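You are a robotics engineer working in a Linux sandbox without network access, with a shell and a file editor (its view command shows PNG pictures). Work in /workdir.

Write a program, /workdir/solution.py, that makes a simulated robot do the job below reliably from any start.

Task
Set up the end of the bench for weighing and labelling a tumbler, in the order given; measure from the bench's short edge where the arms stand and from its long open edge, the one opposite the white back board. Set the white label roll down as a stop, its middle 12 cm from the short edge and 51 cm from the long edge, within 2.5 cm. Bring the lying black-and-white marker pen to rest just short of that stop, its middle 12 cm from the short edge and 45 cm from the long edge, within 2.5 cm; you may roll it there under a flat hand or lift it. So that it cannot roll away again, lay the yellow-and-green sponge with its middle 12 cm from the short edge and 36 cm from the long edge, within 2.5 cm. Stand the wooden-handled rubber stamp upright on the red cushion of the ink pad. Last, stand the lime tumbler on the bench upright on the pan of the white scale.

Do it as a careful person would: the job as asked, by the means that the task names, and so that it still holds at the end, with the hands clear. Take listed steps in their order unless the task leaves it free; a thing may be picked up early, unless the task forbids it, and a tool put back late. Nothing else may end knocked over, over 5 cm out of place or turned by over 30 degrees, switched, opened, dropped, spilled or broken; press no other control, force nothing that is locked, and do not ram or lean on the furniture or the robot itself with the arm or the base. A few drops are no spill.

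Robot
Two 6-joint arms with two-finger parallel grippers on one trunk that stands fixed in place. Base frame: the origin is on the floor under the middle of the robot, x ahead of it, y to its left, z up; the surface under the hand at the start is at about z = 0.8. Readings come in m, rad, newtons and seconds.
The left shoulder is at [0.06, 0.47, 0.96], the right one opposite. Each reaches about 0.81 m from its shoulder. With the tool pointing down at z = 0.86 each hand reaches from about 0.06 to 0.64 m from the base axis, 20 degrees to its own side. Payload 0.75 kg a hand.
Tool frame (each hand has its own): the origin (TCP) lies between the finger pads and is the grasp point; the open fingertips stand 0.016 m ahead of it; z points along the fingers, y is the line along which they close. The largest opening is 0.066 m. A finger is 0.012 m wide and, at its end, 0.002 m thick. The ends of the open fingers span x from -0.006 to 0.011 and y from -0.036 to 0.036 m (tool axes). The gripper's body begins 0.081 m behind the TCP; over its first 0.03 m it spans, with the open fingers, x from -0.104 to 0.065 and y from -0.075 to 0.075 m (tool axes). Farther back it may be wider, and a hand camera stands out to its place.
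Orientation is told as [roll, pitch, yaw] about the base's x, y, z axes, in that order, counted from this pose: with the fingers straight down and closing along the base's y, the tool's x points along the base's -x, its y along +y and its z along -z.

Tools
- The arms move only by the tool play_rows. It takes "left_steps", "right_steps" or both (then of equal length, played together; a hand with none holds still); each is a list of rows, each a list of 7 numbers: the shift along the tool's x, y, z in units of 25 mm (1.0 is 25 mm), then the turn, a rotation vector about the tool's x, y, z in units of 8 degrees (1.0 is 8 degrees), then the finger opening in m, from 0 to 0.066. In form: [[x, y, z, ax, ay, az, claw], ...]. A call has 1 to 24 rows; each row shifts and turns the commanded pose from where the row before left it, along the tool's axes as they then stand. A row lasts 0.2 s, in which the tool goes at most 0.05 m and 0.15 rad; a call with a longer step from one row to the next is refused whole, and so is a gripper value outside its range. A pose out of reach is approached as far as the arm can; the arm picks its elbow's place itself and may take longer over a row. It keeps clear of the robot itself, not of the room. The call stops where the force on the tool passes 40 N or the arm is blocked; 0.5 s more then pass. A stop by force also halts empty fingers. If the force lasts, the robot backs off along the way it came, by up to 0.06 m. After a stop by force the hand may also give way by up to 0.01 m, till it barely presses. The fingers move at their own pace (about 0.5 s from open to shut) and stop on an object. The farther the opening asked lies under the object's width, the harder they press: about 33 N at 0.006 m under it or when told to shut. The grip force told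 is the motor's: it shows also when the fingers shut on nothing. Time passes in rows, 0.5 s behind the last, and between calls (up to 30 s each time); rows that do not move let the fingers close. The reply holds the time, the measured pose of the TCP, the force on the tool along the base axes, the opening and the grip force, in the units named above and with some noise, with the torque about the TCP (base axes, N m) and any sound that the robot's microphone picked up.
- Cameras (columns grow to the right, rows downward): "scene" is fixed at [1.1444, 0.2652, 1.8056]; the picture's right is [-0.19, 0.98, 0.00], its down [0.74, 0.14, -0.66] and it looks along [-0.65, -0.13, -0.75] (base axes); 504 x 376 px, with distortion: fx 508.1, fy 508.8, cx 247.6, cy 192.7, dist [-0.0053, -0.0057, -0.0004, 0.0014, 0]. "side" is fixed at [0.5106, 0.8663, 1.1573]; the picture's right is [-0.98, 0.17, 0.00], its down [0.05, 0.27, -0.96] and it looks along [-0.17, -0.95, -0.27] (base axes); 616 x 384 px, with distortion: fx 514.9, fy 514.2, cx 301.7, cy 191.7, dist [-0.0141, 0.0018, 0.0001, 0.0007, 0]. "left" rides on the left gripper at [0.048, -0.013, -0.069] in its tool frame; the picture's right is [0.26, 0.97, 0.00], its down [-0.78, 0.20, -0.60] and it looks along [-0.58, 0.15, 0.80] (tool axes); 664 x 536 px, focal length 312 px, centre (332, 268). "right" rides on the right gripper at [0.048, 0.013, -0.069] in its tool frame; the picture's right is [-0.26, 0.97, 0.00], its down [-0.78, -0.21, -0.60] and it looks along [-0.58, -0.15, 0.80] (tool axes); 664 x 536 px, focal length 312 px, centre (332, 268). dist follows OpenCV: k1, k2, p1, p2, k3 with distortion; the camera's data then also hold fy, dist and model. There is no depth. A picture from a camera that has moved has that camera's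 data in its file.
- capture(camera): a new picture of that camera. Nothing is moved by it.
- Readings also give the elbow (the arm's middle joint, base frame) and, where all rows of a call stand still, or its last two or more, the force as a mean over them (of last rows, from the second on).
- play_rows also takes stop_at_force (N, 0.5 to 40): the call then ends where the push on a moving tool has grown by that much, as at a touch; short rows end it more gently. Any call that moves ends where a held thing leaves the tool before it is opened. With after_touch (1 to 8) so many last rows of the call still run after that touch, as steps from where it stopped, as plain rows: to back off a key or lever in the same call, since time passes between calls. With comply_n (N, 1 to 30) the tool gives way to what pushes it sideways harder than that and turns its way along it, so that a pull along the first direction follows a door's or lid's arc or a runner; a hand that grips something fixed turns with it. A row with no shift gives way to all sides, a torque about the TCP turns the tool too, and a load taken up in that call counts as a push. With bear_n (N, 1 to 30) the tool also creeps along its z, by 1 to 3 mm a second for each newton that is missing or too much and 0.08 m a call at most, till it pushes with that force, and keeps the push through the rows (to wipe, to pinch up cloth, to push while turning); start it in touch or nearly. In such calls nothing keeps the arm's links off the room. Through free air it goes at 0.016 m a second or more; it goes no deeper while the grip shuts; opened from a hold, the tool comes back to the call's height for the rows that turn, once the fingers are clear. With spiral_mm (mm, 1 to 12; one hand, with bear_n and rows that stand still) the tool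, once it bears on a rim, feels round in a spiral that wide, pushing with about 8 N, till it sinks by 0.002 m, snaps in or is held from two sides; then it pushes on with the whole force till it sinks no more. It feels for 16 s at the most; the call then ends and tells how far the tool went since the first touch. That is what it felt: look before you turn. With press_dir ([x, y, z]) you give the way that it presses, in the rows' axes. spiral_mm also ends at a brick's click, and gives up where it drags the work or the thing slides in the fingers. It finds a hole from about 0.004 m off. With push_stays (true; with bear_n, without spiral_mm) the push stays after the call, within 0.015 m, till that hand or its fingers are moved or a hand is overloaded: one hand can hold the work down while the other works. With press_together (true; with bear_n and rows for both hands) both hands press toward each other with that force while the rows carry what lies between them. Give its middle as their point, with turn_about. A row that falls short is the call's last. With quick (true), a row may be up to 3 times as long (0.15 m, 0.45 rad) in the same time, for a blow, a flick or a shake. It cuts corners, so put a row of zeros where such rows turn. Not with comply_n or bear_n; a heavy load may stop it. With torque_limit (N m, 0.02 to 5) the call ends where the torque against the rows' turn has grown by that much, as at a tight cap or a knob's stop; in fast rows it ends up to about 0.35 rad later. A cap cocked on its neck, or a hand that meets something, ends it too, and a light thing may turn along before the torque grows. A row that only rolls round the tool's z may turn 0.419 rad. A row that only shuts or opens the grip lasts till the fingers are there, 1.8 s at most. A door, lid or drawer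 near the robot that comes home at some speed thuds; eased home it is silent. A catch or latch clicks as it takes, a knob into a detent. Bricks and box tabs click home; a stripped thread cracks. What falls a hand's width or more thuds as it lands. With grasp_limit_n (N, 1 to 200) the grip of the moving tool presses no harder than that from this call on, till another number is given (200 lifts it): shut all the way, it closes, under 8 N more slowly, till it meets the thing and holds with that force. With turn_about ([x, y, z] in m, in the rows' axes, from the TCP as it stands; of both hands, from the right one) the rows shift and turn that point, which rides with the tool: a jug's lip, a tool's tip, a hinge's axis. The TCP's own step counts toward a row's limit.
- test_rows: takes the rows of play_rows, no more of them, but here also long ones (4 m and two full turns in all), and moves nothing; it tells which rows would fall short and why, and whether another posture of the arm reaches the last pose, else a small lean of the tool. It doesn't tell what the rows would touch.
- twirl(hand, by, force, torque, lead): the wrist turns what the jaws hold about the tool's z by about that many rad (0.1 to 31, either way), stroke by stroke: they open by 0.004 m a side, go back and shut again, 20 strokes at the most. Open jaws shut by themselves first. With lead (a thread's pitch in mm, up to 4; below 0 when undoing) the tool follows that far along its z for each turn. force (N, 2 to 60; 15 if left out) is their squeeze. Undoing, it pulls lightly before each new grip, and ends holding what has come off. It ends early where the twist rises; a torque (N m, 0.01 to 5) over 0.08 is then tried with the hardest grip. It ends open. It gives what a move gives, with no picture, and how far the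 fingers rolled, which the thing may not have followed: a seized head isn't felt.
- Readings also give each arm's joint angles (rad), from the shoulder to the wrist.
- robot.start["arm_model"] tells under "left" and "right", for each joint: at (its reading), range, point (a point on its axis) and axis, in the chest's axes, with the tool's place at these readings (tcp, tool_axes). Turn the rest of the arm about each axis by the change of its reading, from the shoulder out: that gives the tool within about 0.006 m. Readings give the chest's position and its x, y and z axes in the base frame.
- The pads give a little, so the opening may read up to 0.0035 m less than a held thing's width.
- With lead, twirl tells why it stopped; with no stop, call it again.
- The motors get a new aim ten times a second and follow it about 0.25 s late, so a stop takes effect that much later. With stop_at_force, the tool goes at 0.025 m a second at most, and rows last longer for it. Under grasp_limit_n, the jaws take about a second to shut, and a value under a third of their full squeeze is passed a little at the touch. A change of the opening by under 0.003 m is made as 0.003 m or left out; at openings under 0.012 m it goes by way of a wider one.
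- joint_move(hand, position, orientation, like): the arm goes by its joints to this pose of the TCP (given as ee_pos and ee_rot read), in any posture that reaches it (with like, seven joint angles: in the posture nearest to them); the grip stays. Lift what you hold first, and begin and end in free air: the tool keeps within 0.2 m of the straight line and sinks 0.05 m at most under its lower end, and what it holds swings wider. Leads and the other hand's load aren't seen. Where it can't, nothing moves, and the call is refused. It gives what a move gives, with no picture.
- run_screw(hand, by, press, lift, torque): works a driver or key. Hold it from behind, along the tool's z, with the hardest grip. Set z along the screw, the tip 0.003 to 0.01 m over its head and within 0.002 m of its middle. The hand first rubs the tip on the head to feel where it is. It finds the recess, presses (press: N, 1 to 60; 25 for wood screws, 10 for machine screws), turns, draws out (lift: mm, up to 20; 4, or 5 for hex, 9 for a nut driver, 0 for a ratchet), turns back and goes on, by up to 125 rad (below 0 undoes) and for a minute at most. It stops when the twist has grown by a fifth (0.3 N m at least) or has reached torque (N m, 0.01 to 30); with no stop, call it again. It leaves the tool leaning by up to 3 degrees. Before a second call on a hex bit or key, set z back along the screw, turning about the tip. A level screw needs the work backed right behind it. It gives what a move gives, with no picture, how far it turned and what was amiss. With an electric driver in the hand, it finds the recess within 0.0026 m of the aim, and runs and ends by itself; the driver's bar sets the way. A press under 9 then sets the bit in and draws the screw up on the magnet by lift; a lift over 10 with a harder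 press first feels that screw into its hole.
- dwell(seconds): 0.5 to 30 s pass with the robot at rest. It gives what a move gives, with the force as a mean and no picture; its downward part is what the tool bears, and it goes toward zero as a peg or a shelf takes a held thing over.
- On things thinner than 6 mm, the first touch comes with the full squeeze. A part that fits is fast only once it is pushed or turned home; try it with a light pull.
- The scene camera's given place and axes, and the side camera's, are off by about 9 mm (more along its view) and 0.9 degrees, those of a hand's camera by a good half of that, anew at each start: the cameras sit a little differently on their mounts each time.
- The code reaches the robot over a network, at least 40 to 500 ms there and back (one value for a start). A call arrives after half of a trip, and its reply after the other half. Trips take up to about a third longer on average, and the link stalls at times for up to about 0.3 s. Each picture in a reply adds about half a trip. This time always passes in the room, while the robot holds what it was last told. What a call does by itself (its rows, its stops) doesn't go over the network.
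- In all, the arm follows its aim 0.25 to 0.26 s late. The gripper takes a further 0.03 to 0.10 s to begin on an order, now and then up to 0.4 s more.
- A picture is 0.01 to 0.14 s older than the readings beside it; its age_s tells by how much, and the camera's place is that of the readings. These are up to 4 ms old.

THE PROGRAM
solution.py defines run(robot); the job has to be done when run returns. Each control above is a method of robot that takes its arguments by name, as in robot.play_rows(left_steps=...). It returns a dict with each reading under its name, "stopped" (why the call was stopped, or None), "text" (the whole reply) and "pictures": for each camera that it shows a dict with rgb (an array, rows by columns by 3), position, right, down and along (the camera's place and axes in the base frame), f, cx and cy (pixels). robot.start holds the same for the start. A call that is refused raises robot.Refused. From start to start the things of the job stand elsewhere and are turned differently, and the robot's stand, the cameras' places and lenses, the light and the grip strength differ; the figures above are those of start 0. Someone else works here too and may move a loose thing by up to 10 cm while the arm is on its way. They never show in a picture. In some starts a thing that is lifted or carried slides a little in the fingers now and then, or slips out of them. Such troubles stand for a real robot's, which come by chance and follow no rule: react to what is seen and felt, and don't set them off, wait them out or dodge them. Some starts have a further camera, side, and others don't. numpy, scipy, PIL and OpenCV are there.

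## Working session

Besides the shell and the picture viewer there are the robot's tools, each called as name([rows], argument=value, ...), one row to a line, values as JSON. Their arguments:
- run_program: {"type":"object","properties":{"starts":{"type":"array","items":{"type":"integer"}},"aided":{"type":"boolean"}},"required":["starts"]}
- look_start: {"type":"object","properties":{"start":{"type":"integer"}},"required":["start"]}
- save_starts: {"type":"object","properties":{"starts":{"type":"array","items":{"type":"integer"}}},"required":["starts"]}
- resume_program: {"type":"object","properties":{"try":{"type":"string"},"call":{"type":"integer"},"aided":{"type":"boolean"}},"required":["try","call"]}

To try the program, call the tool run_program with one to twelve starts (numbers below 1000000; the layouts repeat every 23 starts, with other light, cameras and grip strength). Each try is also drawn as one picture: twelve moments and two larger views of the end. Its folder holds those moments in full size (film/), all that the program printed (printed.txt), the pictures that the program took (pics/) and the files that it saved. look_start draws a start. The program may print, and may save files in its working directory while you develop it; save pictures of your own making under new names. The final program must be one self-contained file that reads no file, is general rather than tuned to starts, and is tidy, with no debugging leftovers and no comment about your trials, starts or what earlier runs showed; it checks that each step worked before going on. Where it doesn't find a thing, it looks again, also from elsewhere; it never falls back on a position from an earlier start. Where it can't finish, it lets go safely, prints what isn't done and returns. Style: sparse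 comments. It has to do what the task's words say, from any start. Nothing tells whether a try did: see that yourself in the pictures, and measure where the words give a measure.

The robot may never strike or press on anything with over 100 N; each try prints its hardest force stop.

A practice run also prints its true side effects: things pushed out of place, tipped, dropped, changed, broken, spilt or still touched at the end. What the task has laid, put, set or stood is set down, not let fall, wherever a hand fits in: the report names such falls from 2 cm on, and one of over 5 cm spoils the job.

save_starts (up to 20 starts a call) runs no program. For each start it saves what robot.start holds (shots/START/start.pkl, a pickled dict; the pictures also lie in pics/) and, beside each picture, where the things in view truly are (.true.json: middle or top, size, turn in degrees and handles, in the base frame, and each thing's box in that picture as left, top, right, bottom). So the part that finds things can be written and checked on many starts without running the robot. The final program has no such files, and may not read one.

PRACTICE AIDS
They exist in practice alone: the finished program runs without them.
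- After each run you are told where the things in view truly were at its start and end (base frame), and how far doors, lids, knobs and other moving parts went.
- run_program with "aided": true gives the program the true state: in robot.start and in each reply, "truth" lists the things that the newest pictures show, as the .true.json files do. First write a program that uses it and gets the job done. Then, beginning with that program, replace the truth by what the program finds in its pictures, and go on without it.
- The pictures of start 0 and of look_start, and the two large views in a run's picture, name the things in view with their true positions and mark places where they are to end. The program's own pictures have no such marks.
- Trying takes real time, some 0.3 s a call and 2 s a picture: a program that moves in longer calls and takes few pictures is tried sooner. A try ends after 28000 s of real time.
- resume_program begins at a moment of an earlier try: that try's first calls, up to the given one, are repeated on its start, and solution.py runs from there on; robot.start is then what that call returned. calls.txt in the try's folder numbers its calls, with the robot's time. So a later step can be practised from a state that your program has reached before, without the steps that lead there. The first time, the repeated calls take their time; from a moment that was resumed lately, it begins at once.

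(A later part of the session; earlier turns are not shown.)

```bash
cd /workdir && cat src/c_view.py
```

```text
# ---------------------------------------------------------------- pictures

HUES = {"red": (0, 13, 0.22), "wood": (28, 11, 0.28), "yellow": (50, 10, 0.3), "lime": (78, 16, 0.35), "green": (137, 28, 0.2)}
# Channel: weights of R, G, B and the least step that counts as an outline.
CHANNELS = {"red": ((1, -0.5, -0.5), 0.1), "wood": ((1, 0, -1), 0.08), "yellow": ((0.5, 0.5, -1), 0.08),
            "lime": ((0, 1, -1), 0.12), "green": ((-1, 1, 0), 0.05), "dark": ((-0.3, -0.5, -0.2), 0.16),
            "dim": ((-0.7, 0, -0.3), 0.06), "light": ((0.3, 0.5, 0.2), 0.06), "any": ((0.3, 0.4, 0.3), 0.03)}


class View:
    def __init__(self, name, picture, reading):
        self.name, self.reading = name, reading
        self.given = Pose(picture["position"], np.array([picture["right"], picture["down"], picture["along"]]).T)
        self.given.R = rot(rotvec(self.given.R))
        self.f = np.array([picture["f"], picture.get("fy", picture["f"])], float)
        self.centre = np.array([picture["cx"], picture["cy"]], float) - 0.5
        self.dist = picture.get("dist")
        self.cam = self.given
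        self.im = self.balanced(np.asarray(picture["rgb"])[:, :, :3])
        self.size = np.array(self.im.shape[1::-1])
        self.blocked = np.zeros(self.im.shape[:2], np.uint8)
        self.cache = {}

    @staticmethod
    def balanced(rgb):
        im = rgb.astype(np.float32) + 2
        s = im[::3, ::3].reshape(-1, 3)
        level = s.mean(1)
        grey = (np.ptp(s, axis=1) < 0.3 * s.max(1)) & (level > 0.45 * np.percentile(level, 90))
        if grey.sum() < 50:
            return im / 160
        return im / (np.median(s[grey] / level[grey, None], 0) * np.median(level[grey]))

    def channel(self, key):
        if key not in self.cache:
            self.cache[key] = cv2.GaussianBlur(self.im @ np.float32(CHANNELS[key][0]), (0, 0), 0.7)
        return self.cache[key]

    def colour_class(self, key):
        if (key,) not in self.cache:
            self.cache[key,] = self.classify(key)
        return self.cache[key,]

    def classify(self, key):
        if "hsv" not in self.cache:
            self.cache["hsv"] = cv2.split(cv2.cvtColor(cv2.GaussianBlur(self.im, (0, 0), 0.6), cv2.COLOR_RGB2HSV))
        h, s, v = self.cache["hsv"]
        if key in HUES:
            hue, width, least = HUES[key]
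            out = ((np.abs(wrap(h - hue, 360)) < width) & (s > least) & (v > 0.16)) * np.float32(2) - 1
        elif key == "dark":
            out = np.clip((0.52 - v) / 0.15, -1, 1)
        elif key == "light":
            out = np.minimum(np.clip((v - 0.7) / 0.4, -1, 1), np.clip((0.22 - s) / 0.1, -1, 1))
        else:
            green = self.channel("green") / (v + 0.05)
            out = np.clip((green - 0.05) / 0.03, -1, np.where((v > 0.4) & (s < 0.3), 1, -1))
        if key != "lime":
            out = out * (self.colour_class("lime") <= 0)
        return (out * (1 - self.blocked)).astype(np.float32)

    def project(self, points):
        q = (np.asarray(points) - self.cam.p) @ self.cam.R
        depth = q[..., 2]
        xy = np.clip(q[..., :2] / np.maximum(depth, 1e-4)[..., None], -30, 30)
        if self.dist is not None:
            k1, k2, p1, p2, k3 = self.dist[:5]
            x, y = np.moveaxis(np.clip(xy, -1, 1), -1, 0)
            r2 = x * x + y * y
            k = r2 * (k1 + r2 * (k2 + r2 * k3))
            xy = xy + np.stack([x * k + 2 * p1 * x * y + p2 * (r2 + 2 * x * x), y * k + p1 * (r2 + 2 * y * y) + 2 * p2 * x * y], -1)
        return xy * self.f + self.centre, depth

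    def free(self, uv, border=2):
        inside = ((uv > border) & (uv < self.size - 1 - border)).all(-1)
        u, v = np.moveaxis(np.clip(np.rint(uv), 0, self.size - 1).astype(int), -1, 0)
        return inside & (self.blocked[v, u] == 0)

    def block(self, uv, margin):
        hull = cv2.convexHull(np.int32(uv))
        cv2.fillConvexPoly(self.blocked, hull, 1)
        cv2.polylines(self.blocked, [hull], True, 1, 2 * margin + 1)

    def sample(self, image, uv):
        uv = np.float32(uv)
        return cv2.remap(image, uv[..., 0], uv[..., 1], cv2.INTER_LINEAR, borderMode=cv2.BORDER_CONSTANT)

    def outline(self, points, step=5.0, most=60):
        """Points along the silhouette of a convex body, with their outward normals in the picture."""
        uv, depth = self.project(points)
        front = depth > 0.012
        if front.sum() < 3 or (uv[front].max(0) < 0).any() or (uv[front].min(0) > self.size).any():
            return np.zeros((0, 3)), np.zeros((0, 2))
        points, uv, depth = points[front], uv[front], depth[front]
        a = cv2.convexHull(np.float32(uv), returnPoints=False).ravel()
        b = np.roll(a, -1)
        length = norm(points[b] - points[a]).clip(1e-9)
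        length = np.minimum(length, norm(uv[b] - uv[a]) * depth[a] / self.f[0] + 1e-9)
        run = np.r_[0, np.cumsum(length)]
        n = int(np.clip(run[-1] * self.f[0] / np.median(depth) / step, 10, most))
        at = (np.arange(n) + 0.5) / n * run[-1]
        k = np.searchsorted(run, at) - 1
        t = ((at - run[k]) / length[k])[:, None]
        along = uv[b[k]] - uv[a[k]]
        normal = along[:, ::-1] * [1, -1] / norm(along).clip(1e-9)[:, None]
        normal *= np.sign(((uv[a[k]] - uv.mean(0)) * normal).sum(1))[:, None]
        return points[a[k]] * (1 - t) + points[b[k]] * t, normal

    def edges(self, key, uv, normal, reach, spread=1.0):
        """Where the channel steps down along each normal: the pixels, and which of them were found."""
        half = int(np.ceil(2 * reach.max())) + 6
        s = np.arange(-half, half + 1) * 0.5
        line = uv[:, None] + s[None, :, None] * normal[:, None]
        side = (normal[:, ::-1] * [1, -1])[:, None] * spread
        offsets = (-1, 0, 1) if spread < 2 else np.linspace(-1, 1, 9)
        profile = np.mean([self.sample(self.channel(key), line + k * side) for k in offsets], 0)
        slope = profile[:, 3:-5] - profile[:, 5:-3]
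        step = profile[:, :-8] - profile[:, 8:]
        if key == "any":
            slope, step = np.abs(slope), np.abs(step)
        free = self.free(line)
        s = s[4:-4]
        good = (step > CHANNELS[key][1]) & free[:, :-8] & free[:, 8:] & (np.abs(s) <= reach[:, None])
        good[:, 1:-1] &= (slope[:, 1:-1] >= slope[:, :-2]) & (slope[:, 1:-1] > slope[:, 2:])
        merit = np.where(good, slope * np.exp(-0.7 * (s / reach[:, None]) ** 2), 0)[:, 1:-1]
        k, i = merit.argmax(1) + 1, np.arange(len(uv))
        lo, mid, hi = slope[i, k - 1], slope[i, k], slope[i, k + 1]
        fine = np.clip(0.5 * (hi - lo) / np.maximum(2 * mid - lo - hi, 1e-6), -0.5, 0.5)
        return uv + (s[k] + 0.5 * fine)[:, None] * normal, merit.max(1) > 0

    def pull(self, points, normal):
        """How a pixel moves along its normal as its point moves in the room."""
        q = (points - self.cam.p) @ self.cam.R
        n = normal * self.f / q[:, 2:]
        return np.c_[n, -(n * q[:, :2]).sum(1) / q[:, 2]] @ self.cam.R.T


CELL = 0.003
AREA = np.array([[0.15, -0.62], [0.93, 0.52]])


def search(view, name, allowed, stance=None, count=3):
    """The likeliest places and turns of a thing on the bench, by its colours."""
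    stance = stance or Pose()
    xs, ys = (np.arange(AREA[0, k], AREA[1, k], CELL) for k in (0, 1))
    pad = 45
    maps = {}

    def flat(key, z):
        if (key, z) not in maps:
            floor = np.stack(np.broadcast_arrays(xs[:, None], ys[None], TOP + z), -1)
            uv, depth = view.project(floor)
            maps[key, z] = np.pad(view.sample(view.colour_class(key), uv) * (depth > 0.02), pad)
        return maps[key, z]

    groups = [(key, sign, stance(points)) for key, sign, points in PROBES[name]]
    key, _, points = groups[0]
    inside = allowed(np.stack(np.broadcast_arrays(xs[:, None], ys[None], TOP), -1))
    seen = np.argwhere((flat(key, round(points[0, 2], 3))[pad:-pad, pad:-pad] > 0) & inside)
    if len(seen) < 4:
        return []
    reach = int(norm(points[0, :2]) / CELL) + 12
    i0, j0 = np.maximum(seen.min(0) - reach, 0)
    i1, j1 = np.minimum(seen.max(0) + reach, [len(xs), len(ys)])
    period = PERIOD[name] if stance.R[2, 2] > 0.99 else 2 * np.pi
    turns = np.arange(0, period, rad(7.5 if period > 4 else 12)) if period else [0.0]
    best, best_turn = np.full((i1 - i0, j1 - j0), -9, np.float32), np.zeros((i1 - i0, j1 - j0), np.float32)
    for turn in turns:
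        scores = []
        for key, sign, points in groups:
            total = np.zeros_like(best)
            for (di, dj), z in zip(np.rint(points @ rot_z(turn).T / CELL).astype(int)[:, :2] + pad, points[:, 2]):
                total += flat(key, round(z, 3))[i0 + di:i1 + di, j0 + dj:j1 + dj]
            scores.append(total * np.float32(sign / len(points)))
        score = 0.5 * (np.minimum.reduce(scores) + sum(scores) / len(scores))
        best_turn[score > best] = turn
        best = np.maximum(best, score)
    best = cv2.GaussianBlur(best, (0, 0), 0.8) * inside[i0:i1, j0:j1]
    found = []
    while len(found) < count and best.max() > 0.12:
        i, j = np.unravel_index(best.argmax(), best.shape)
        found.append((float(best[i, j]), Pose([xs[i0 + i], ys[j0 + j], TOP], rot_z(best_turn[i, j])) * stance))
        cv2.circle(best, (int(j), int(i)), 10, -9, -1)
    return found
```

```bash
cd /workdir && cat src/d_world.py
```

```text
# ---------------------------------------------------------------- estimation

class Marks:
    """Outline points of one body (in its own frame) and the pixels at which they were found."""

    def __init__(self, body, points, normal, pixels, sigma, weight):
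        self.body, self.points, self.normal, self.pixels = body, points, normal, pixels
        self.sigma, self.weight = sigma, weight


def spread(xy, z, tilt, turn):
    return np.diag(np.square([xy, xy, z, tilt, tilt, turn]))


class Estimate:
    """Poses of several bodies with their joint uncertainty (shift and turn of each, in the base frame)."""

    def __init__(self, names):
        self.slot = {name: slice(6 * k, 6 * k + 6) for k, name in enumerate(names)}
        self.pose = {}
        self.cov = np.zeros((6 * len(names),) * 2)

    def reset(self, name, pose, cov):
        s = self.slot[name]
        self.cov[s, :] = self.cov[:, s] = 0
        self.cov[s, s] = cov
        self.pose[name] = pose

    def loosen(self, name, cov):
        self.cov[self.slot[name], self.slot[name]] += cov

    def aim(self, view):
        pass

    def placed(self, view, body):
        return self.pose[body]

    def camera_terms(self, view, body, points, pull, J):
        pass

    def rows(self, view, marks):
        pose = self.placed(view, marks.body)
        points = pose(marks.points)
        miss = ((view.project(points)[0] - marks.pixels) * marks.normal).sum(1)
        pull = view.pull(points, marks.normal)
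        J = np.zeros((len(points), len(self.cov)))
        J[:, self.slot[marks.body]] = np.c_[pull, np.cross(points - pose.p, pull)]
        self.camera_terms(view, marks.body, points, pull, J)
        return miss, J

    def fit(self, view, measure, rounds):
        """Robust Gauss-Newton update; measure(k) gives the marks for round k. Returns how far the prior was strained."""
        prior, d = dict(self.pose), np.zeros(len(self.cov))
        gain, strain = np.eye(len(d)), 0.0
        for k in range(rounds):
            self.aim(view)
            marks, width = measure(k)
            marks = [m for m in marks if len(m.points)]
            if not marks:
                break
            for _ in range(3):
                parts = [self.rows(view, m) for m in marks]
                miss, J = np.concatenate([p[0] for p in parts]), np.vstack([p[1] for p in parts])
                sigma = np.concatenate([m.sigma for m in marks])
                w = np.concatenate([np.full(len(m.points), m.weight) for m in marks])
                w = w / sigma ** 2 / (1 + (miss / (width * sigma)) ** 2) ** 2
                info, push = (J.T * w) @ J, (J.T * w) @ (J @ d - miss)
                gain = np.linalg.inv(np.eye(len(d)) + self.cov @ info)
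                d = gain @ self.cov @ push
                strain = d @ (push - info @ d)
                self.pose = {name: pose.nudged(d[self.slot[name]]) for name, pose in prior.items()}
                self.aim(view)
        self.cov = gain @ self.cov
        self.cov = (self.cov + self.cov.T) / 2
        return strain


def crossing(part, pose, eye, points, margin):
    """Where the rays from the eye through the points enter a part (1 is at the point); inf where they miss it."""
    local = pose.inv()
    eye = local(eye)
    gap = margin - part.planes[:, :3] @ eye - part.planes[:, 3]
    rate = (local(points) - eye) @ part.planes[:, :3].T
    t = gap / np.where(np.abs(rate) < 1e-9, 1e-9, rate)
    enter, leave = np.where(rate < 0, t, 0).max(1), np.where(rate >= 0, t, np.inf).min(1)
    return np.where(enter < leave, enter, np.inf)


def trace(view, name, pose, others, reach_px, reach_m):
    """Looks for a thing's outline near a pose. Returns its marks, the share of the visible outline that fits, and
    the share of the whole outline that is visible."""
    marks, fitting, visible, whole = [], 0.0, 0.0, 0.0
    for part in PARTS[name]:
        points, normal = view.outline(pose(part.points))
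        whole += part.weight
        local = pose.inv()(points)
        keep = local[:, 2] > part.above
        count = max(keep.sum(), 1)
        uv, depth = view.project(points)
        keep &= view.free(uv) & view.free(uv + 3 * normal)
        if not keep.any():
            continue
        for other in PARTS[name]:
            if other is not part and other.planes is not None:
                same = other.channel == part.channel
                enter = crossing(other, pose, view.cam.p, points, 0.0008 if same else -0.0005)
                keep &= enter > (1e6 if same else 1 - 0.0015 / depth)
        for other, other_pose in others.items():
            if other != name and other != "scale":
                for piece in PARTS[other]:
                    if piece.planes is not None:
                        keep &= crossing(piece, other_pose, view.cam.p, points, 0.003) > 1
        if not keep.any():
            continue
        local, normal, uv, scale = local[keep], normal[keep], uv[keep], view.f[0] / depth[keep]
        pixels, found = view.edges(part.channel, uv, normal, np.minimum(reach_px + reach_m * scale, 30))
        sigma = np.hypot(0.45, part.slack * scale)
        visible += part.weight * keep.sum() / count
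        fitting += part.weight * (found & (norm(pixels - uv) < 1.8 * sigma + 0.3)).sum() / count
        marks.append(Marks(name, local[found], normal[found], pixels[found], sigma[found], part.weight * min(1, 10 / count)))
    return marks, fitting / max(visible, 1e-6), visible / whole


def colour_scores(view, name, pose):
    """For each group of a thing's probes that is in view: whether its colour is wanted, and how much of it is there."""
    for key, sign, points in PROBES[name]:
        uv, depth = view.project(pose(points))
        values = view.sample(view.colour_class(key), uv[None])[0] * (depth > 0.01)
        if np.count_nonzero(values) > 0.3 * len(values):
            yield sign, values.sum() / np.count_nonzero(values)


def vacant(view, name, pose):
    return any(sign > 0 and score < -0.3 for sign, score in colour_scores(view, name, pose))


class Sighting:
    """One thing fitted by itself to one picture, with room for the camera's error."""

    def __init__(self, view, name, pose, others, slack):
        ray = pose.p - view.cam.p
        cov = spread(0.012, 0.004, slack, rad(12) if PERIOD[name] else 0)
        cov[:3, :3] += np.outer(ray, ray) * slack ** 2
        own = Estimate([name])
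        own.reset(name, pose, cov)
        stages = ((3, 0.007, 6), (2.5, 0.003, 3), (2, 0.0012, 2))
        self.strain = own.fit(view, lambda k: (trace(view, name, own.pose[name], others, *stages[k][:2])[0], stages[k][2]), 3)
        self.name, self.pose = name, own.pose[name]
        self.marks, self.support, self.shown = trace(view, name, self.pose, others, 2, 0.0012)
        self.colour = min((sign * score for sign, score in colour_scores(view, name, self.pose)), default=-1.0)
        self.quality = self.support * min(1, 0.45 + self.shown) + 0.4 * self.colour - 0.02 * self.strain

    @property
    def sound(self):
        return self.support > 0.55 and self.shown > 0.25 and self.colour > -0.15 and self.strain < 16

    def anchor(self, view):
        middle = np.vstack([m.points for m in self.marks]).mean(0)
        uv, depth = view.project(self.pose(middle))
        sigma = np.full(2, np.hypot(1.5, 0.002 * view.f[0] / depth))
        return Marks(self.name, np.array([middle] * 2), np.eye(2), np.array([uv] * 2), sigma, 1.0)


class World(Estimate):
    """The things, the bench's corner, the errors of the fixed cameras and of the hands, and the hand cameras' mounts."""

    def __init__(self):
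        super().__init__(THINGS + ("bench", "scene", "side") + HANDS + tuple(h + " mount" for h in HANDS))
        self.mount, self.calibrated, self.posture = {}, set(), {}
        self.lost, self.sure, self.held = set(), set(), None
        self.grip, self.far = None, 0.0
        for name in ("scene", "side"):
            self.reset(name, Pose(), spread(0.009, 0.009, rad(0.8), rad(0.8)))
        for hand in HANDS:
            self.reset(hand, Pose(), spread(0.006, 0.006, rad(3.5), rad(3.5)))

    def tool(self, hand, read):
        return Pose(read.p + self.pose[hand].p, self.pose[hand].R @ read.R)

    def aim(self, view):
        if view.name in HANDS:
            view.tool = self.tool(view.name, view.given * self.mount[view.name].inv())
            view.cam = view.tool * self.pose[view.name + " mount"]
        else:
            error = self.pose[view.name]
            view.cam = Pose(view.given.p + error.p, error.R @ view.given.R)

    def placed(self, view, body):
        return view.tool if body in HANDS else self.pose[body]

    def camera_terms(self, view, body, points, pull, J):
        swing = np.cross(points - view.cam.p, pull)
        if view.name in HANDS:
            J[:, self.slot[view.name]] -= np.c_[pull, np.cross(points - view.tool.p, pull)]
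            J[:, self.slot[view.name + " mount"]] = -np.c_[pull @ view.tool.R, swing @ view.tool.R]
        else:
            J[:, self.slot[view.name]] = -np.c_[pull, swing]

    def known(self):
        return {n: self.pose[n] for n in THINGS if n in self.pose and n not in self.lost and n != self.held}

    def calibrate(self, view):
        """Finds where the hand's camera sits from the outline of its open fingers."""
        hand, name = view.name, view.name + " mount"
        opening = view.reading[hand + "_opening"]
        fingers = [np.vstack([finger_cut(side, opening, back) for back in (0, 0.04)]) for side in (-1, 1)]
        blocked, view.blocked = view.blocked, np.zeros_like(view.blocked)

        def outline():
            points, normal = (np.vstack(part) for part in zip(*(view.outline(view.tool(f)) for f in fingers)))
            local = view.tool.inv()(points)
            near = local[:, 2] > TIP - 0.035
            return local[near], normal[near]

        def measure(k):
            local, normal = outline()
            reach = np.full(len(local), (9.0, 4.0, 2.5)[k])
            pixels, found = view.edges("dark", view.project(view.tool(local))[0], normal, reach)
            return [Marks(hand, local[found], normal[found], pixels[found], np.full(found.sum(), 0.5), 0.3)], (8, 3, 1.5)[k]

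        self.reset(name, self.mount[hand], np.zeros((6, 6)))
        self.aim(view)
        local, normal = outline()
        steps = np.arange(-0.02, 0.0201, 0.002)
        shifts = np.array(np.meshgrid(steps, steps, steps)).reshape(3, -1).T
        uv = view.project(view.tool(local[None] - shifts[:, None]))[0]
        dark = cv2.GaussianBlur(np.clip((0.55 - view.im[:, :, 1]) / 0.15, -1, 1), (0, 0), 2)
        contrast = (view.sample(dark, uv - 5 * normal) - view.sample(dark, uv + 5 * normal)).mean(1)
        self.reset(name, self.mount[hand].shifted(shifts[contrast.argmax()]), spread(0.005, 0.005, 0.006, 0.006))
        self.fit(view, measure, 3)
        marks = measure(2)[0][0]
        if (np.abs(self.rows(view, marks)[0]) < 1).sum() > 0.65 * len(local):
            self.calibrated.add(hand)
        view.blocked = blocked

    def follow(self, hand, reading):
        """A hand's error wanders as its posture changes."""
        joints = np.array(reading[hand + "_joint angles"])
        change = norm(joints - self.posture.get(hand, joints))
        self.posture[hand] = joints
        shift, turn = min(0.0008 + 0.004 * change, 0.005), min(rad(0.3 + 1.2 * change), rad(2))
        self.loosen(hand, spread(shift, shift, turn, turn))

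    def mask_robot(self, view):
        for hand in HANDS:
            read = tool_pose(view.reading, hand)
            opening = view.reading[hand + "_opening"]
            if hand == view.name:
                for side in (-1, 1):
                    tip, back = (view.project(view.tool(finger_cut(side, opening, s)))[0] for s in (0, 0.04))
                    view.block(np.vstack([tip, tip + 10 * (back - tip)]), 4)
                continue
            wrist, elbow = read([0, 0, -0.2]), np.array(view.reading[hand + "_elbow"])
            cube = np.vstack([grid((-1, 1), (-1, 1), z) for z in (-1, 1)]) * 0.036
            bodies = [np.vstack([a + cube, b + cube]) for a, b in ((shoulder(hand), elbow), (elbow, wrist), (wrist, read([0, 0, -0.1])))]
            bodies.append(read(np.vstack([grid((-0.104, 0.065), (-0.075, 0.075), z) for z in (-0.081, -0.14)])))
            bodies += [read(np.vstack([finger_cut(side, opening, s) for s in (0, 0.097)])) for side in (-1, 1)]
            for body in bodies:
                uv, depth = view.project(body)
                if (depth > 0.02).all():
                    view.block(uv, 4)

    def mask_load(self, view):
        hand, grip = self.grip
        pose = (view.tool if view.name == hand else self.tool(hand, tool_pose(view.reading, hand))) * grip
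        for part in PARTS[self.held]:
            uv, depth = view.project(pose(part.points))
            if (depth > 0.01).sum() > 2:
                view.block(uv[depth > 0.01], 14 if view.name == hand else 4)

    def on_bench(self, points, margin):
        if "bench" not in self.pose:
            return np.ones(points.shape[:-1], bool)
        x, y = np.moveaxis(self.pose["bench"].inv()(points), -1, 0)[:2]
        return (x > margin) & (y < -margin) & (y > margin - BOARD_FROM_EDGE)

    def ground(self, name, p):
        """The height of what a thing stands on at that place."""
        for other, half, height in (("pad", (0.051, 0.032), 0.014), ("scale", (0.085, 0.11), 0.018)):
            if name not in ("pad", "scale") and other in self.known() and (np.abs(self.pose[other].inv()(p)[:2]) < half).all():
                return TOP + height
        return TOP

    def sight(self, view, name, slack):
        others = self.known()
        old, found = others.get(name), []
        if old:
            tracked = Sighting(view, name, old, others, slack)
            if tracked.sound and tracked.support > 0.8 and tracked.shown > 0.5:
                return tracked
            found.append(tracked)

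        def allowed(points):
            return self.on_bench(points, -0.01) & (not old or name not in self.sure or norm(points - old.p) < 0.16)

        for _, pose in search(view, name, allowed):
            if old:
                turn = wrap(pose.yaw - old.yaw, PERIOD[name]) if PERIOD[name] else 0
                pose = Pose(pose.p, rot_z(old.yaw + turn))
            found.append(Sighting(view, name, pose, others, slack))
        return max((s for s in found if s.sound), key=lambda s: s.quality, default=None)

    def oddness(self, view, sightings):
        anchors = [s.anchor(view) for s in sightings]
        parts = [self.rows(view, a) for a in anchors]
        miss, J = np.concatenate([p[0] for p in parts]), np.vstack([p[1] for p in parts])
        info = np.linalg.inv(J @ self.cov @ J.T + np.diag(np.concatenate([a.sigma for a in anchors]) ** 2))
        odd = (info @ miss).reshape(-1, 2)
        return [o @ np.linalg.solve(info[2 * k:2 * k + 2, 2 * k:2 * k + 2], o) for k, o in enumerate(odd)]

    def agreeing(self, view, sightings):
        """Those sightings that fit the things' known places under one camera pose."""
        sightings = [s for s in sightings if self.oddness(view, [s])[0] < 20
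                     and (not PERIOD[s.name] or abs(wrap(s.pose.yaw - self.pose[s.name].yaw)) < rad(14))]
        while sightings:
            odd = self.oddness(view, sightings)
            if max(odd) < 18:
                break
            sightings.pop(int(np.argmax(odd)))
        return sightings

    def hidden(self, view, points):
        out = np.zeros(len(points), bool)
        for name, pose in self.known().items():
            for part in PARTS[name]:
                if part.planes is not None:
                    out |= crossing(part, pose, view.cam.p, points, 0.006) < 1
        return out

    def line_evidence(self, view, points, run, turns):
        """For each turn and offset: how much of that line on the bench's plane shows as a step, and how much is in view."""
        uv, depth = view.project(points)
        valid = view.free(uv, 6) & (depth > 0.05)
        valid[valid] = ~self.hidden(view, points[valid])
        valid[:5] = valid[-5:] = False
        valid &= np.roll(valid, 5, 0) & np.roll(valid, -5, 0)
        flat = view.sample(view.channel("any"), uv)
        step = np.roll(flat, 1, 0) - np.roll(flat, -1, 0)
        step = np.clip((step - (np.roll(step, 4, 0) + np.roll(step, -4, 0)) / 3) / 0.035, -1, 1) * valid
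        rows = np.arange(len(points))[:, None] + np.rint(run * np.tan(turns)[:, None, None] / 0.002).astype(int)
        index = rows.clip(0, len(points) - 1), np.arange(len(run))
        count = valid[index].sum(2)
        share = np.abs(step[index].reshape(len(turns), len(points), 5, -1).sum(3)).sum(2) / np.maximum(count, 80)
        return 0.8 * maximum_filter1d(share, 5) + 0.2 * share, np.sqrt(count / len(run))

    def find_bench(self, views):
        """Looks outward from the things for the two straight edges on which the pictures agree."""
        middle = np.median([pose.p for pose in self.known().values()], 0) * [1, 1, 0] + TOP * UP
        turns, offsets, lines = rad(np.arange(-6, 6.1, 0.4)), np.arange(0.02, 0.6, 0.002), []
        for out, along, first in np.array([[[-1, 0, 0], [0, 1, 0], [0, -0.25, 0]], [[0, 1, 0], [1, 0, 0], [0.05, 0, 0]]]):
            run = np.arange(-100, 100) * 0.002
            centre = middle + first * [1, 0, 0]
            points = centre + offsets[:, None, None] * out + run[:, None] * along
            share, weight = np.array([self.line_evidence(view, points, run, turns) for view in views]).swapaxes(0, 1)
            score = (share * weight).sum(0) / (weight.sum(0) + 0.3)
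            best = score.max(0)
            if best.max() < 0.4:
                return False
            k = int(np.argmax(best > max(0.4, 0.75 * best.max())))
            k += int(best[k:k + 5].argmax())
            turn = turns[score[:, k].argmax()]
            normal = np.cos(turn) * out - np.sin(turn) * along
            lines.append((normal, normal @ (centre + offsets[k] * out)))
        (short, short_at), (long, long_at) = lines
        if abs(short @ long) > 0.05:
            return False
        corner = np.linalg.solve([short, long, UP], [short_at, long_at, TOP])
        yaw = (np.arctan2(-short[1], -short[0]) + np.arctan2(-long[0], long[1])) / 2
        self.reset("bench", Pose(corner, rot_z(yaw)), spread(0.008, 0.0003, 0.001, rad(1.5)))
        self.lost |= {name for name, pose in self.known().items() if not self.on_bench(pose.p, 0)}
        return True

    def bench_marks(self, view, reach):
        marks = []
        along = np.arange(0.015, 0.7, 0.015)
        lines = ((np.c_[0 * along, -along, 0 * along], [-1, 0, 0]), (np.c_[along, 0 * along, 0 * along], [0, 1, 0]))
        for local, out in lines if "bench" in self.pose else ():
            bench = self.pose["bench"]
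            points = bench(local)
            uv, depth = view.project(points)
            normal = view.project(bench(local + 0.002 * np.cross(UP, out)))[0] - uv
            normal = normal[:, ::-1] * [1, -1] / norm(normal).clip(1e-9)[:, None]
            keep = view.free(uv, 8) & (depth > 0.03) & ~self.hidden(view, points)
            if keep.sum() < 4 or (view.cam.p - bench.p) @ bench.R @ out > 0.02:
                continue
            scale = view.f[0] / depth[keep]
            pixels, found = view.edges("any", uv[keep], normal[keep], 1.5 + reach * scale, 4)
            marks.append(Marks("bench", local[keep][found], normal[keep][found], pixels[found],
                               np.hypot(0.6, 0.001 * scale[found]), min(1, 6 / keep.sum())))
        return marks

    def observe(self, view):
        """Updates everything from one picture and returns the things that it shows."""
        hand = view.name if view.name in HANDS else None
        if hand:
            self.mount.setdefault(hand, tool_pose(view.reading, hand).inv() * view.given)
            self.follow(hand, view.reading)
            if hand not in self.calibrated:
                self.calibrate(view)
        self.aim(view)
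        self.mask_robot(view)
        if self.held:
            self.mask_load(view)
        slack = 0.07 if hand else 0.025
        seen = {n: s for n in THINGS if n != self.held for s in [self.sight(view, n, slack)] if s}
        stayed = self.agreeing(view, (s for n, s in seen.items() if n in self.known()))
        trial = self.cov.copy(), dict(self.pose)
        self.fit(view, lambda k: ([m for s in stayed for m in s.marks], (60, 8)[k]), 2)
        shown = {s.name for s in stayed}
        fresh = {}
        for name in THINGS:
            if name in shown or name == self.held:
                continue
            if name in self.known():
                again = Sighting(view, name, self.pose[name], self.known(), 0.02)
                if again.sound and norm(again.pose.p - self.pose[name].p) < 0.012:
                    stayed.append(again)
                    continue
            if name in seen:
                gone = name not in self.known() or vacant(view, name, self.pose[name])
                if seen[name].quality > (0.7 if gone else 1.1):
                    fresh[name] = seen[name]
        cam = view.cam
        self.cov, self.pose = trial
        self.aim(view)
        for name, s in fresh.items():
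            moved = cam * view.cam.inv() * s.pose
            middle = PARTS[name][0].points.mean(0)
            ray = moved(middle) - cam.p
            p = moved.p
            for _ in range(2):
                p = cam.p + ray * (self.ground(name, p) + middle[2] - cam.p[2]) / ray[2] - rot_z(moved.yaw) @ middle
            self.reset(name, Pose(p, rot_z(moved.yaw)), spread(0.1, 0.0003, 0.003, 0.5 if PERIOD[name] else 0))
            self.lost.discard(name)
        self.sure = (self.sure | {s.name for s in stayed}) - set(fresh)
        used = stayed + list(fresh.values())

        def measure(k):
            if k < 2:
                return [m for s in used for m in s.marks], (60, 6)[k]
            marks = [m for s in used for m in trace(view, s.name, self.pose[s.name], self.known(), 2, 0.0012)[0]]
            return marks + self.bench_marks(view, (0.008, 0.003)[k - 2]), (3, 2)[k - 2]

        self.fit(view, measure, 4)
        view.fresh = set(fresh)
        return {s.name for s in used}


def shoulder(hand):
    return np.array([0.06, 0.47 if hand == "left" else -0.47, 0.96])
```

```bash
cd /workdir && cat src/e_plan.py src/f_arm.py
```

```text
# ---------------------------------------------------------------- planning
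# A stance of the hand is [x, y, z, yaw, roll, pitch]: the TCP, and the turns away from pointing straight down.

def turned(q):
    q = np.asarray(q, float)
    R = Rotation.from_euler("ZXY", q[..., 3:].reshape(-1, 3) * [1, 1, -1]).as_matrix() @ TOOL_DOWN
    return R.reshape(q.shape[:-1] + (3, 3))


def pose_of(q):
    return Pose(q[:3], turned(q))


def unwound(q, hand):
    """The same stances, with the yaw counted from the direction in which the arm points."""
    q = np.array(q, float)
    heading = np.arctan2(q[..., 1] - shoulder(hand)[1], q[..., 0] - shoulder(hand)[0])
    q[..., 3] = heading + wrap(q[..., 3] - heading)
    return q


def stance_of(pose, hand):
    return unwound(np.r_[pose.p, Rotation.from_matrix(pose.R @ TOOL_DOWN).as_euler("ZXY") * [1, 1, -1]], hand)


def backed(q, distance):
    q = np.array(q, float)
    q[..., :3] -= distance * turned(q)[..., 2]
    return q


def raised(q, height):
    return q + np.r_[0, 0, height, 0, 0, 0]


def posture(hand, p, R):
    """Solves the arm for TCP poses. Returns elbow, wrist, the three wrist angles and how far the joints are from their limits."""
    wrist = p - 0.1997 * R[..., 2]
    arm = wrist - shoulder(hand)
    out, length = norm(arm[..., :2]), norm(arm)
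    flat = arm * [1, 1, 0] / out[..., None]
    lift = np.arctan2(arm[..., 2], out) + np.arccos(np.clip((length ** 2 + 0.306 ** 2 - 0.3 ** 2) / (0.612 * length), -1, 1))
    elbow = shoulder(hand) + 0.306 * (np.cos(lift)[..., None] * flat + np.sin(lift)[..., None] * UP)
    ex, ey = (wrist - elbow) / norm(wrist - elbow)[..., None], np.cross(UP, flat)
    ez = np.cross(ex, ey)
    tx, ty, tz = ((e * R[..., 2]).sum(-1) for e in (ex, ey, ez))
    twist, bend = np.arctan2(ty, -tz), np.arccos(tx.clip(-1, 1))
    hinge = np.cos(twist)[..., None] * ey + np.sin(twist)[..., None] * ez
    spin = np.arctan2((hinge * R[..., 0]).sum(-1), (hinge * R[..., 1]).sum(-1))
    spare = np.minimum.reduce([(0.587 - length) * 8, (length - 0.17) * 4, lift - 0.17, 2.16 - bend, bend - 0.2,
                               2.0 - np.abs(twist), 2.6 - np.abs(spin)])
    return elbow, wrist, np.stack([twist, bend, spin], -1), spare


def shell(x, y, z):
    xs, ys = (np.linspace(a, b, int(np.ceil((b - a) / 0.022)) + 1) for a, b in (x, y))
    face = grid(xs, ys, z[0])
    edge = face[np.isin(face[:, 0], x) | np.isin(face[:, 1], y)]
    return np.vstack([face, edge[::2] + [0, 0, z[1] - z[0]]])


HAND_BODY = np.vstack([shell((-0.035, 0.03), (-0.075, 0.075), (-0.081, -0.12)), shell((-0.108, -0.05), (-0.028, 0.028), (-0.088, -0.15)),
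                       shell((0.045, 0.065), (-0.025, 0.025), (-0.062, -0.11))])
# Upright prisms: centre x, y, half sizes, corner radius, height. The pad's lid may lie on either side.
PRISMS = {"roll": [(0, 0, 0.029, 0.029, 0.029, 0.044)], "pen": [(0, 0, 0.068, 0.01, 0.005, 0.019)],
          "sponge": [(0, 0, 0.048, 0.033, 0.005, 0.032)], "pad": [(0, 0, 0.055, 0.108, 0.003, 0.016)],
          "stamp": [(0, 0, 0.031, 0.016, 0.003, 0.017), (0, 0, 0.015, 0.015, 0.015, 0.078)],
          "tumbler": [(0, 0, 0.028, 0.028, 0.028, 0.2)], "scale": [(0, 0, 0.085, 0.11, 0.02, 0.02)]}
SKIN = {"roll": lathe((0.029, 0), (0.029, 0.044), n=10), "pen": grid(np.linspace(-0.068, 0.068, 7), (-0.009, 0.009), 0),
        "sponge": grid(np.linspace(-0.048, 0.048, 5), (-0.033, 0, 0.033), 0), "stamp": grid((-0.031, 0, 0.031), (-0.016, 0.016), 0),
        "tumbler": lathe((0.028, 0), (0.028, 0.07), (0.028, 0.2), n=10)}


def prisms_of(name, pose):
    return [(*pose([x, y, 0])[:2], pose.yaw, hx, hy, r, pose.p[2] + h) for x, y, hx, hy, r, h in PRISMS[name]]


def distance(prisms, points):
    x, y, z = np.ascontiguousarray(np.moveaxis(points, -1, 0), np.float32)
    least = np.full(x.shape, 1, np.float32)
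    for cx, cy, yaw, hx, hy, r, top in np.float32(prisms):
        c, s, dx, dy = np.cos(yaw), np.sin(yaw), x - cx, y - cy
        u, v = np.abs(c * dx + s * dy) - (hx - r), np.abs(c * dy - s * dx) - (hy - r)
        side = np.sqrt(np.maximum(u, 0) ** 2 + np.maximum(v, 0) ** 2) + np.minimum(np.maximum(u, v), 0) - r
        above = z - top
        gap = np.sqrt(np.maximum(side, 0) ** 2 + np.maximum(above, 0) ** 2) + np.minimum(np.maximum(side, above), 0)
        np.minimum(least, gap, out=least)
    return least


class Room:
    """What one hand has to keep clear of."""

    def __init__(self, world, hand, without=()):
        self.hand, self.error = hand, world.pose[hand]
        self.prisms = [(0, 0, 0, 0.19, 0.62, 0, 0.835), (0, 0, 0, 0.03, 0.03, 0.03, 2)]
        self.prisms += [(*shoulder(h)[:2], 0, 0.075, 0.075, 0.075, 1.0) for h in HANDS]
        self.prisms += [p for name, pose in world.known().items() if name not in without for p in prisms_of(name, pose)]
        if "bench" in world.pose:
            bench = world.pose["bench"]
            self.prisms.append((*bench([0.52, -BOARD_FROM_EDGE - 0.015, 0])[:2], bench.yaw, 0.5, 0.015, 0, TOP + 0.14))
            self.prisms.append((world.far + 0.3, 0, 0, 0.3, 1, 0, TOP + 0.4))

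    def spare(self, q):
        return posture(self.hand, q[..., :3] - self.error.p, self.error.R.T @ turned(q))[3]

    def check(self, q, opening, load=None, around=()):
        """Clearances of fingers, arm and load, the lowest point of fingers and load, the joints' spare and the wrist angles.
        The prisms in `around` are those of the thing that the fingers are about to enclose."""
        p, R = q[..., :3], turned(q)
        elbow, wrist, angles, spare = posture(self.hand, p - self.error.p, self.error.R.T @ R)

        def placed(local):
            return np.float32(local) @ np.float32(R.swapaxes(-1, -2)) + np.float32(p[..., None, :])

        fingers = placed(np.vstack([finger_cut(s, opening, b) for s in (-1, 1) for b in (0, 0.015, 0.03, 0.045, 0.065)]))
        body = placed(HAND_BODY)
        links = np.concatenate([placed([[0, 0, -0.14], [0, 0, -0.17]]),
                                wrist[..., None, :] + (elbow - wrist)[..., None, :] * np.linspace(0, 1, 8)[:, None]], -2)
        every = self.prisms + list(around)
        arm = np.minimum.reduce([distance(every, body).min(-1), distance(every, links).min(-1) - 0.042, body[..., 2].min(-1) - TOP])
        near, low = distance(self.prisms, fingers).min(-1), fingers[..., 2].min(-1) - TOP
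        if load is not None:
            load = placed(load)
            near, low = np.minimum(near, distance(self.prisms, load).min(-1)), load[..., 2].min(-1) - TOP
        return near, arm, low, spare, angles

    def strain(self, q, opening, load=None, around=()):
        """The cost of working in these stances; inf where the hand does not fit or reach."""
        cost = np.full(q.shape[:-1], np.inf)
        ok = self.spare(q) > 0
        if ok.any():
            near, arm, _, spare, angles = self.check(q[ok], opening, load, around)
            soft = 4 * shortfall(near, 0.012) + 4 * shortfall(arm, 0.035) + 1.5 * shortfall(spare, 0.35) + 0.1 * (angles[..., ::2] ** 2).sum(-1)
            cost[ok] = np.where((near > 0.0015) & (arm > 0.008), soft, np.inf)
        return cost

    def judge(self, q, opening, load):
        """The costs of several ways, and which of them are clear."""
        near, arm, low, spare, angles = self.check(q, opening, load)
        gap, metric = np.minimum(near, low), q * [1, 1, 1, 0.06, 0.15, 0.15]
        steps = norm(np.diff(metric, axis=1)) + 0.03 * norm(np.diff(angles, axis=1))
        pain = 3 * shortfall(gap, 0.05 if load is None else 0.028) + 3 * shortfall(arm, 0.055) + 2 * shortfall(spare, 0.2)
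        if load is not None:
            pain += np.maximum(low - 0.035, 0) / 0.008
        worst = np.minimum.reduce([gap, arm - 0.005, spare / 10 + 0.004])
        fault = np.maximum(np.minimum(0.006, worst[:, [0, -1]].min(1) - 0.002)[:, None] - worst, 0)
        cost = (steps + (0.01 + steps) * (pain[:, 1:] + pain[:, :-1]) / 2).sum(1)
        return cost + 300 * fault.sum(1) + 300 * (np.diff(metric, 2, axis=1) ** 2).sum((1, 2)), fault.max(1) < 0.001

    def route(self, start, end, opening, load=None):
        """A smooth, clear way between two stances (None if there is none), and its cost. A load is kept low and level."""
        inner = BSpline.design_matrix(np.linspace(0, 1, 28), np.r_[0, 0, 0, np.linspace(0, 1, 4), 1, 1, 1], 3).toarray()[:, 1:-1]
        line = np.linspace(start, end, 28)
        scale = np.array([0.07, 0.07, 0.07, 0.5, 0, 0.3] if load is None else [0.06, 0.06, 0.012, 0.5, 0, 0])
        rng = np.random.default_rng(0)

        def judge(bends):
            return self.judge(line + inner @ (bends * scale), opening, load)

        def fittest(bends):
            return bends[np.argsort(judge(bends)[0])[:5]]

        best = np.zeros((1, 4, 6))
        for size, count in ((1.3, 240), (0.6, 120), (0.3, 80)):
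            noise = (rng.normal(size=(count, 1, 6)) + 0.6 * rng.normal(size=(count, 4, 6))) * (rng.random((count, 1, 6)) < 0.7)
            best = fittest(np.concatenate([best, best[rng.integers(len(best), size=count)] + size * noise]))
        best, probes = best[0], np.eye(24).reshape(24, 4, 6)
        for reach in np.geomspace(0.15, 0.02, 14):
            slope = (judge(best + reach * probes)[0] - judge(best - reach * probes)[0]).reshape(4, 6)
            best = fittest(best - np.r_[0, np.geomspace(0.01, 1, 9)][:, None, None] * slope / (np.linalg.norm(slope) + 1e-9))[0]
        cost, clear = judge(best[None])
        return (line + inner @ (best * scale), cost[0]) if clear[0] else (None, np.inf)

    def viewpoint(self, point, yaw):
        """A stance from which the hand's camera sees a point ahead of the fingertips, looking about that way."""
        turn, pitch, far = (a.ravel() for a in np.meshgrid(rad(np.arange(-180, 180, 15)), rad([-10, 0, 12, 25, 40]), [0.38, 0.33, 0.28, 0.23]))
        q = np.c_[np.tile(point, (len(far), 1)), yaw + turn, 0 * far, pitch]
        q[:, :3] -= (turned(q) @ ([0.048, 0, -0.069] + far[:, None] * [-0.33, 0, 0.944])[..., None])[..., 0]
        cost = 2 * self.strain(q, OPEN) + np.abs(turn) + np.abs(pitch) + 8 * (0.38 - far)
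        ok = np.isfinite(cost)
        cost[ok] += 20 * shortfall(self.check(q[ok], OPEN)[0], 0.06) if ok.any() else 0
        return q[cost.argmin()] if ok.any() else None


def shortfall(value, wanted):
    return np.maximum(1 - value / wanted, 0) ** 2


# ---------------------------------------------------------------- moving

class Mishap(Exception):
    pass


class Slip(Mishap):
    pass


def big_joints(hand, pose):
    """The angles of the three big joints, how each moves the tool, and how far friction and weight hold each back."""
    base, (elbow, wrist) = shoulder(hand), posture(hand, pose.p, pose.R)[:2]
    flat = (wrist - base) * [1, 1, 0] / norm((wrist - base)[:2])
    across = np.cross(flat, UP)
    upper, fore = (np.arctan2(v[2], v @ flat) for v in (elbow - base, wrist - elbow))
    twists = np.array([np.r_[np.cross(axis, pose.p - at), axis] for axis, at in ((UP, base), (across, base), (-across, elbow))])
    lever = (pose([0, 0, -0.1]) - base) @ flat - 0.45
    angles = np.array([np.arctan2(flat[1], flat[0]), upper, upper - fore])
    return angles, twists, rad([0.07, 0.95 + 1.7 * lever, 0.32]), rad([0, 3 * lever, 0])


class Arm:
    def __init__(self, job, hand):
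        self.job, self.world, self.hand = job, job.world, hand
        self.aimed, self.claw, self.lean = self.read(), OPEN, np.zeros(3)

    def read(self):
        return tool_pose(self.job.reading, self.hand)

    def pose(self):
        return self.world.tool(self.hand, self.read())

    def stance(self):
        return stance_of(self.pose(), self.hand)

    def opening(self):
        return self.job.reading[self.hand + "_opening"]

    def squeeze(self):
        return self.job.reading[self.hand + "_gripper_force"]

    def play(self, aims, rest=3, **options):
        """Sends the commanded pose through these poses. Returns why it was stopped, if it was."""
        rows = []
        for aim in list(aims) + [aims[-1] if len(aims) else self.aimed] * rest:
            start, whole = self.aimed, self.aimed.to(aim)
            count = int(max(norm(whole[:3]) / 0.048, norm(whole[3:]) / 0.145)) + 1
            for k in range(1, count + 1):
                step = self.aimed.inv() * start.nudged(whole * k / count)
                rows.append([*map(float, step.p / 0.025), *map(float, rotvec(step.R) / rad(8)), self.claw])
                self.aimed = start.nudged(whole * k / count)
        for k in range(0, len(rows), 24):
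            self.job.reading = self.job.robot.play_rows(**{self.hand + "_steps": rows[k:k + 24]}, **options)
            stopped = self.job.reading["stopped"] or ("out of reach" in self.job.reading["text"] and "out of reach")
            if stopped:
                _, _, band, sag = big_joints(self.hand, self.read())
                self.aimed, self.lean = self.read(), np.clip(-sag / band, -1, 1)
                note("  STOPPED", stopped)
                raise (Slip if "left the tool" in stopped else Mishap)(stopped.split(";")[0])

    def move(self, path, speed=0.03, rest=3):
        """Moves the true tool from where it is along a path of stances, easing in and out and leading the joints' friction."""
        path = np.vstack([self.stance(), path])
        step = np.diff(path, axis=0)
        run = np.r_[0, np.cumsum(np.maximum(norm(step[:, :3]) / speed, np.abs(step[:, 3:]).sum(1) / min(0.13, 6 * speed)) + 1e-9)]
        count = int(np.ceil(run[-1])) + (3 if run[-1] > 2 else 1 if run[-1] > 0.3 else 0)
        pace = np.minimum(np.minimum(np.arange(1, count + 1) / 2, np.arange(count, 0, -1) / 4), 1)
        at = np.cumsum(pace) / pace.sum() * run[-1]
        angles, twists, band, sag = big_joints(self.hand, self.read())
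        lag = self.read().to(self.aimed) - (self.lean * band + sag) @ twists
        error, aims = self.world.pose[self.hand], []
        for q in np.stack([np.interp(at, run, column) for column in path.T], -1):
            pose, before = Pose(q[:3] - error.p, error.R.T @ turned(q)), angles
            angles, twists, band, sag = big_joints(self.hand, pose)
            self.lean = np.clip(self.lean + (angles - before) / rad(0.05), -1, 1)
            aims.append(pose.nudged(lag + (self.lean * band + sag) @ twists))
        self.play(aims, rest)
        note("    move", speed, 1000 * (path[-1, :3] - path[0, :3]).round(4), "miss", (self.pose().to(pose_of(path[-1])) * [1000, 1000, 1000, 57, 57, 57]).round(1))

    def settle(self, q, tolerance=0.0015, tries=3):
        for _ in range(tries):
            miss = self.pose().to(pose_of(q))
            if norm(miss[:3] * [1, 1, 0.7]) < tolerance and norm(miss[3:]) < 14 * tolerance:
                return
            self.move(q, 0.012)

    def relax(self):
        """Takes the push off whatever the hand bears on."""
        _, twists, _, sag = big_joints(self.hand, self.read())
        self.lean = np.zeros(3)
        self.play([self.read().nudged(sag @ twists)], 1)

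    def grip(self, opening, **options):
        self.claw = float(min(opening, OPEN))
        self.play([], 3, **options)
```

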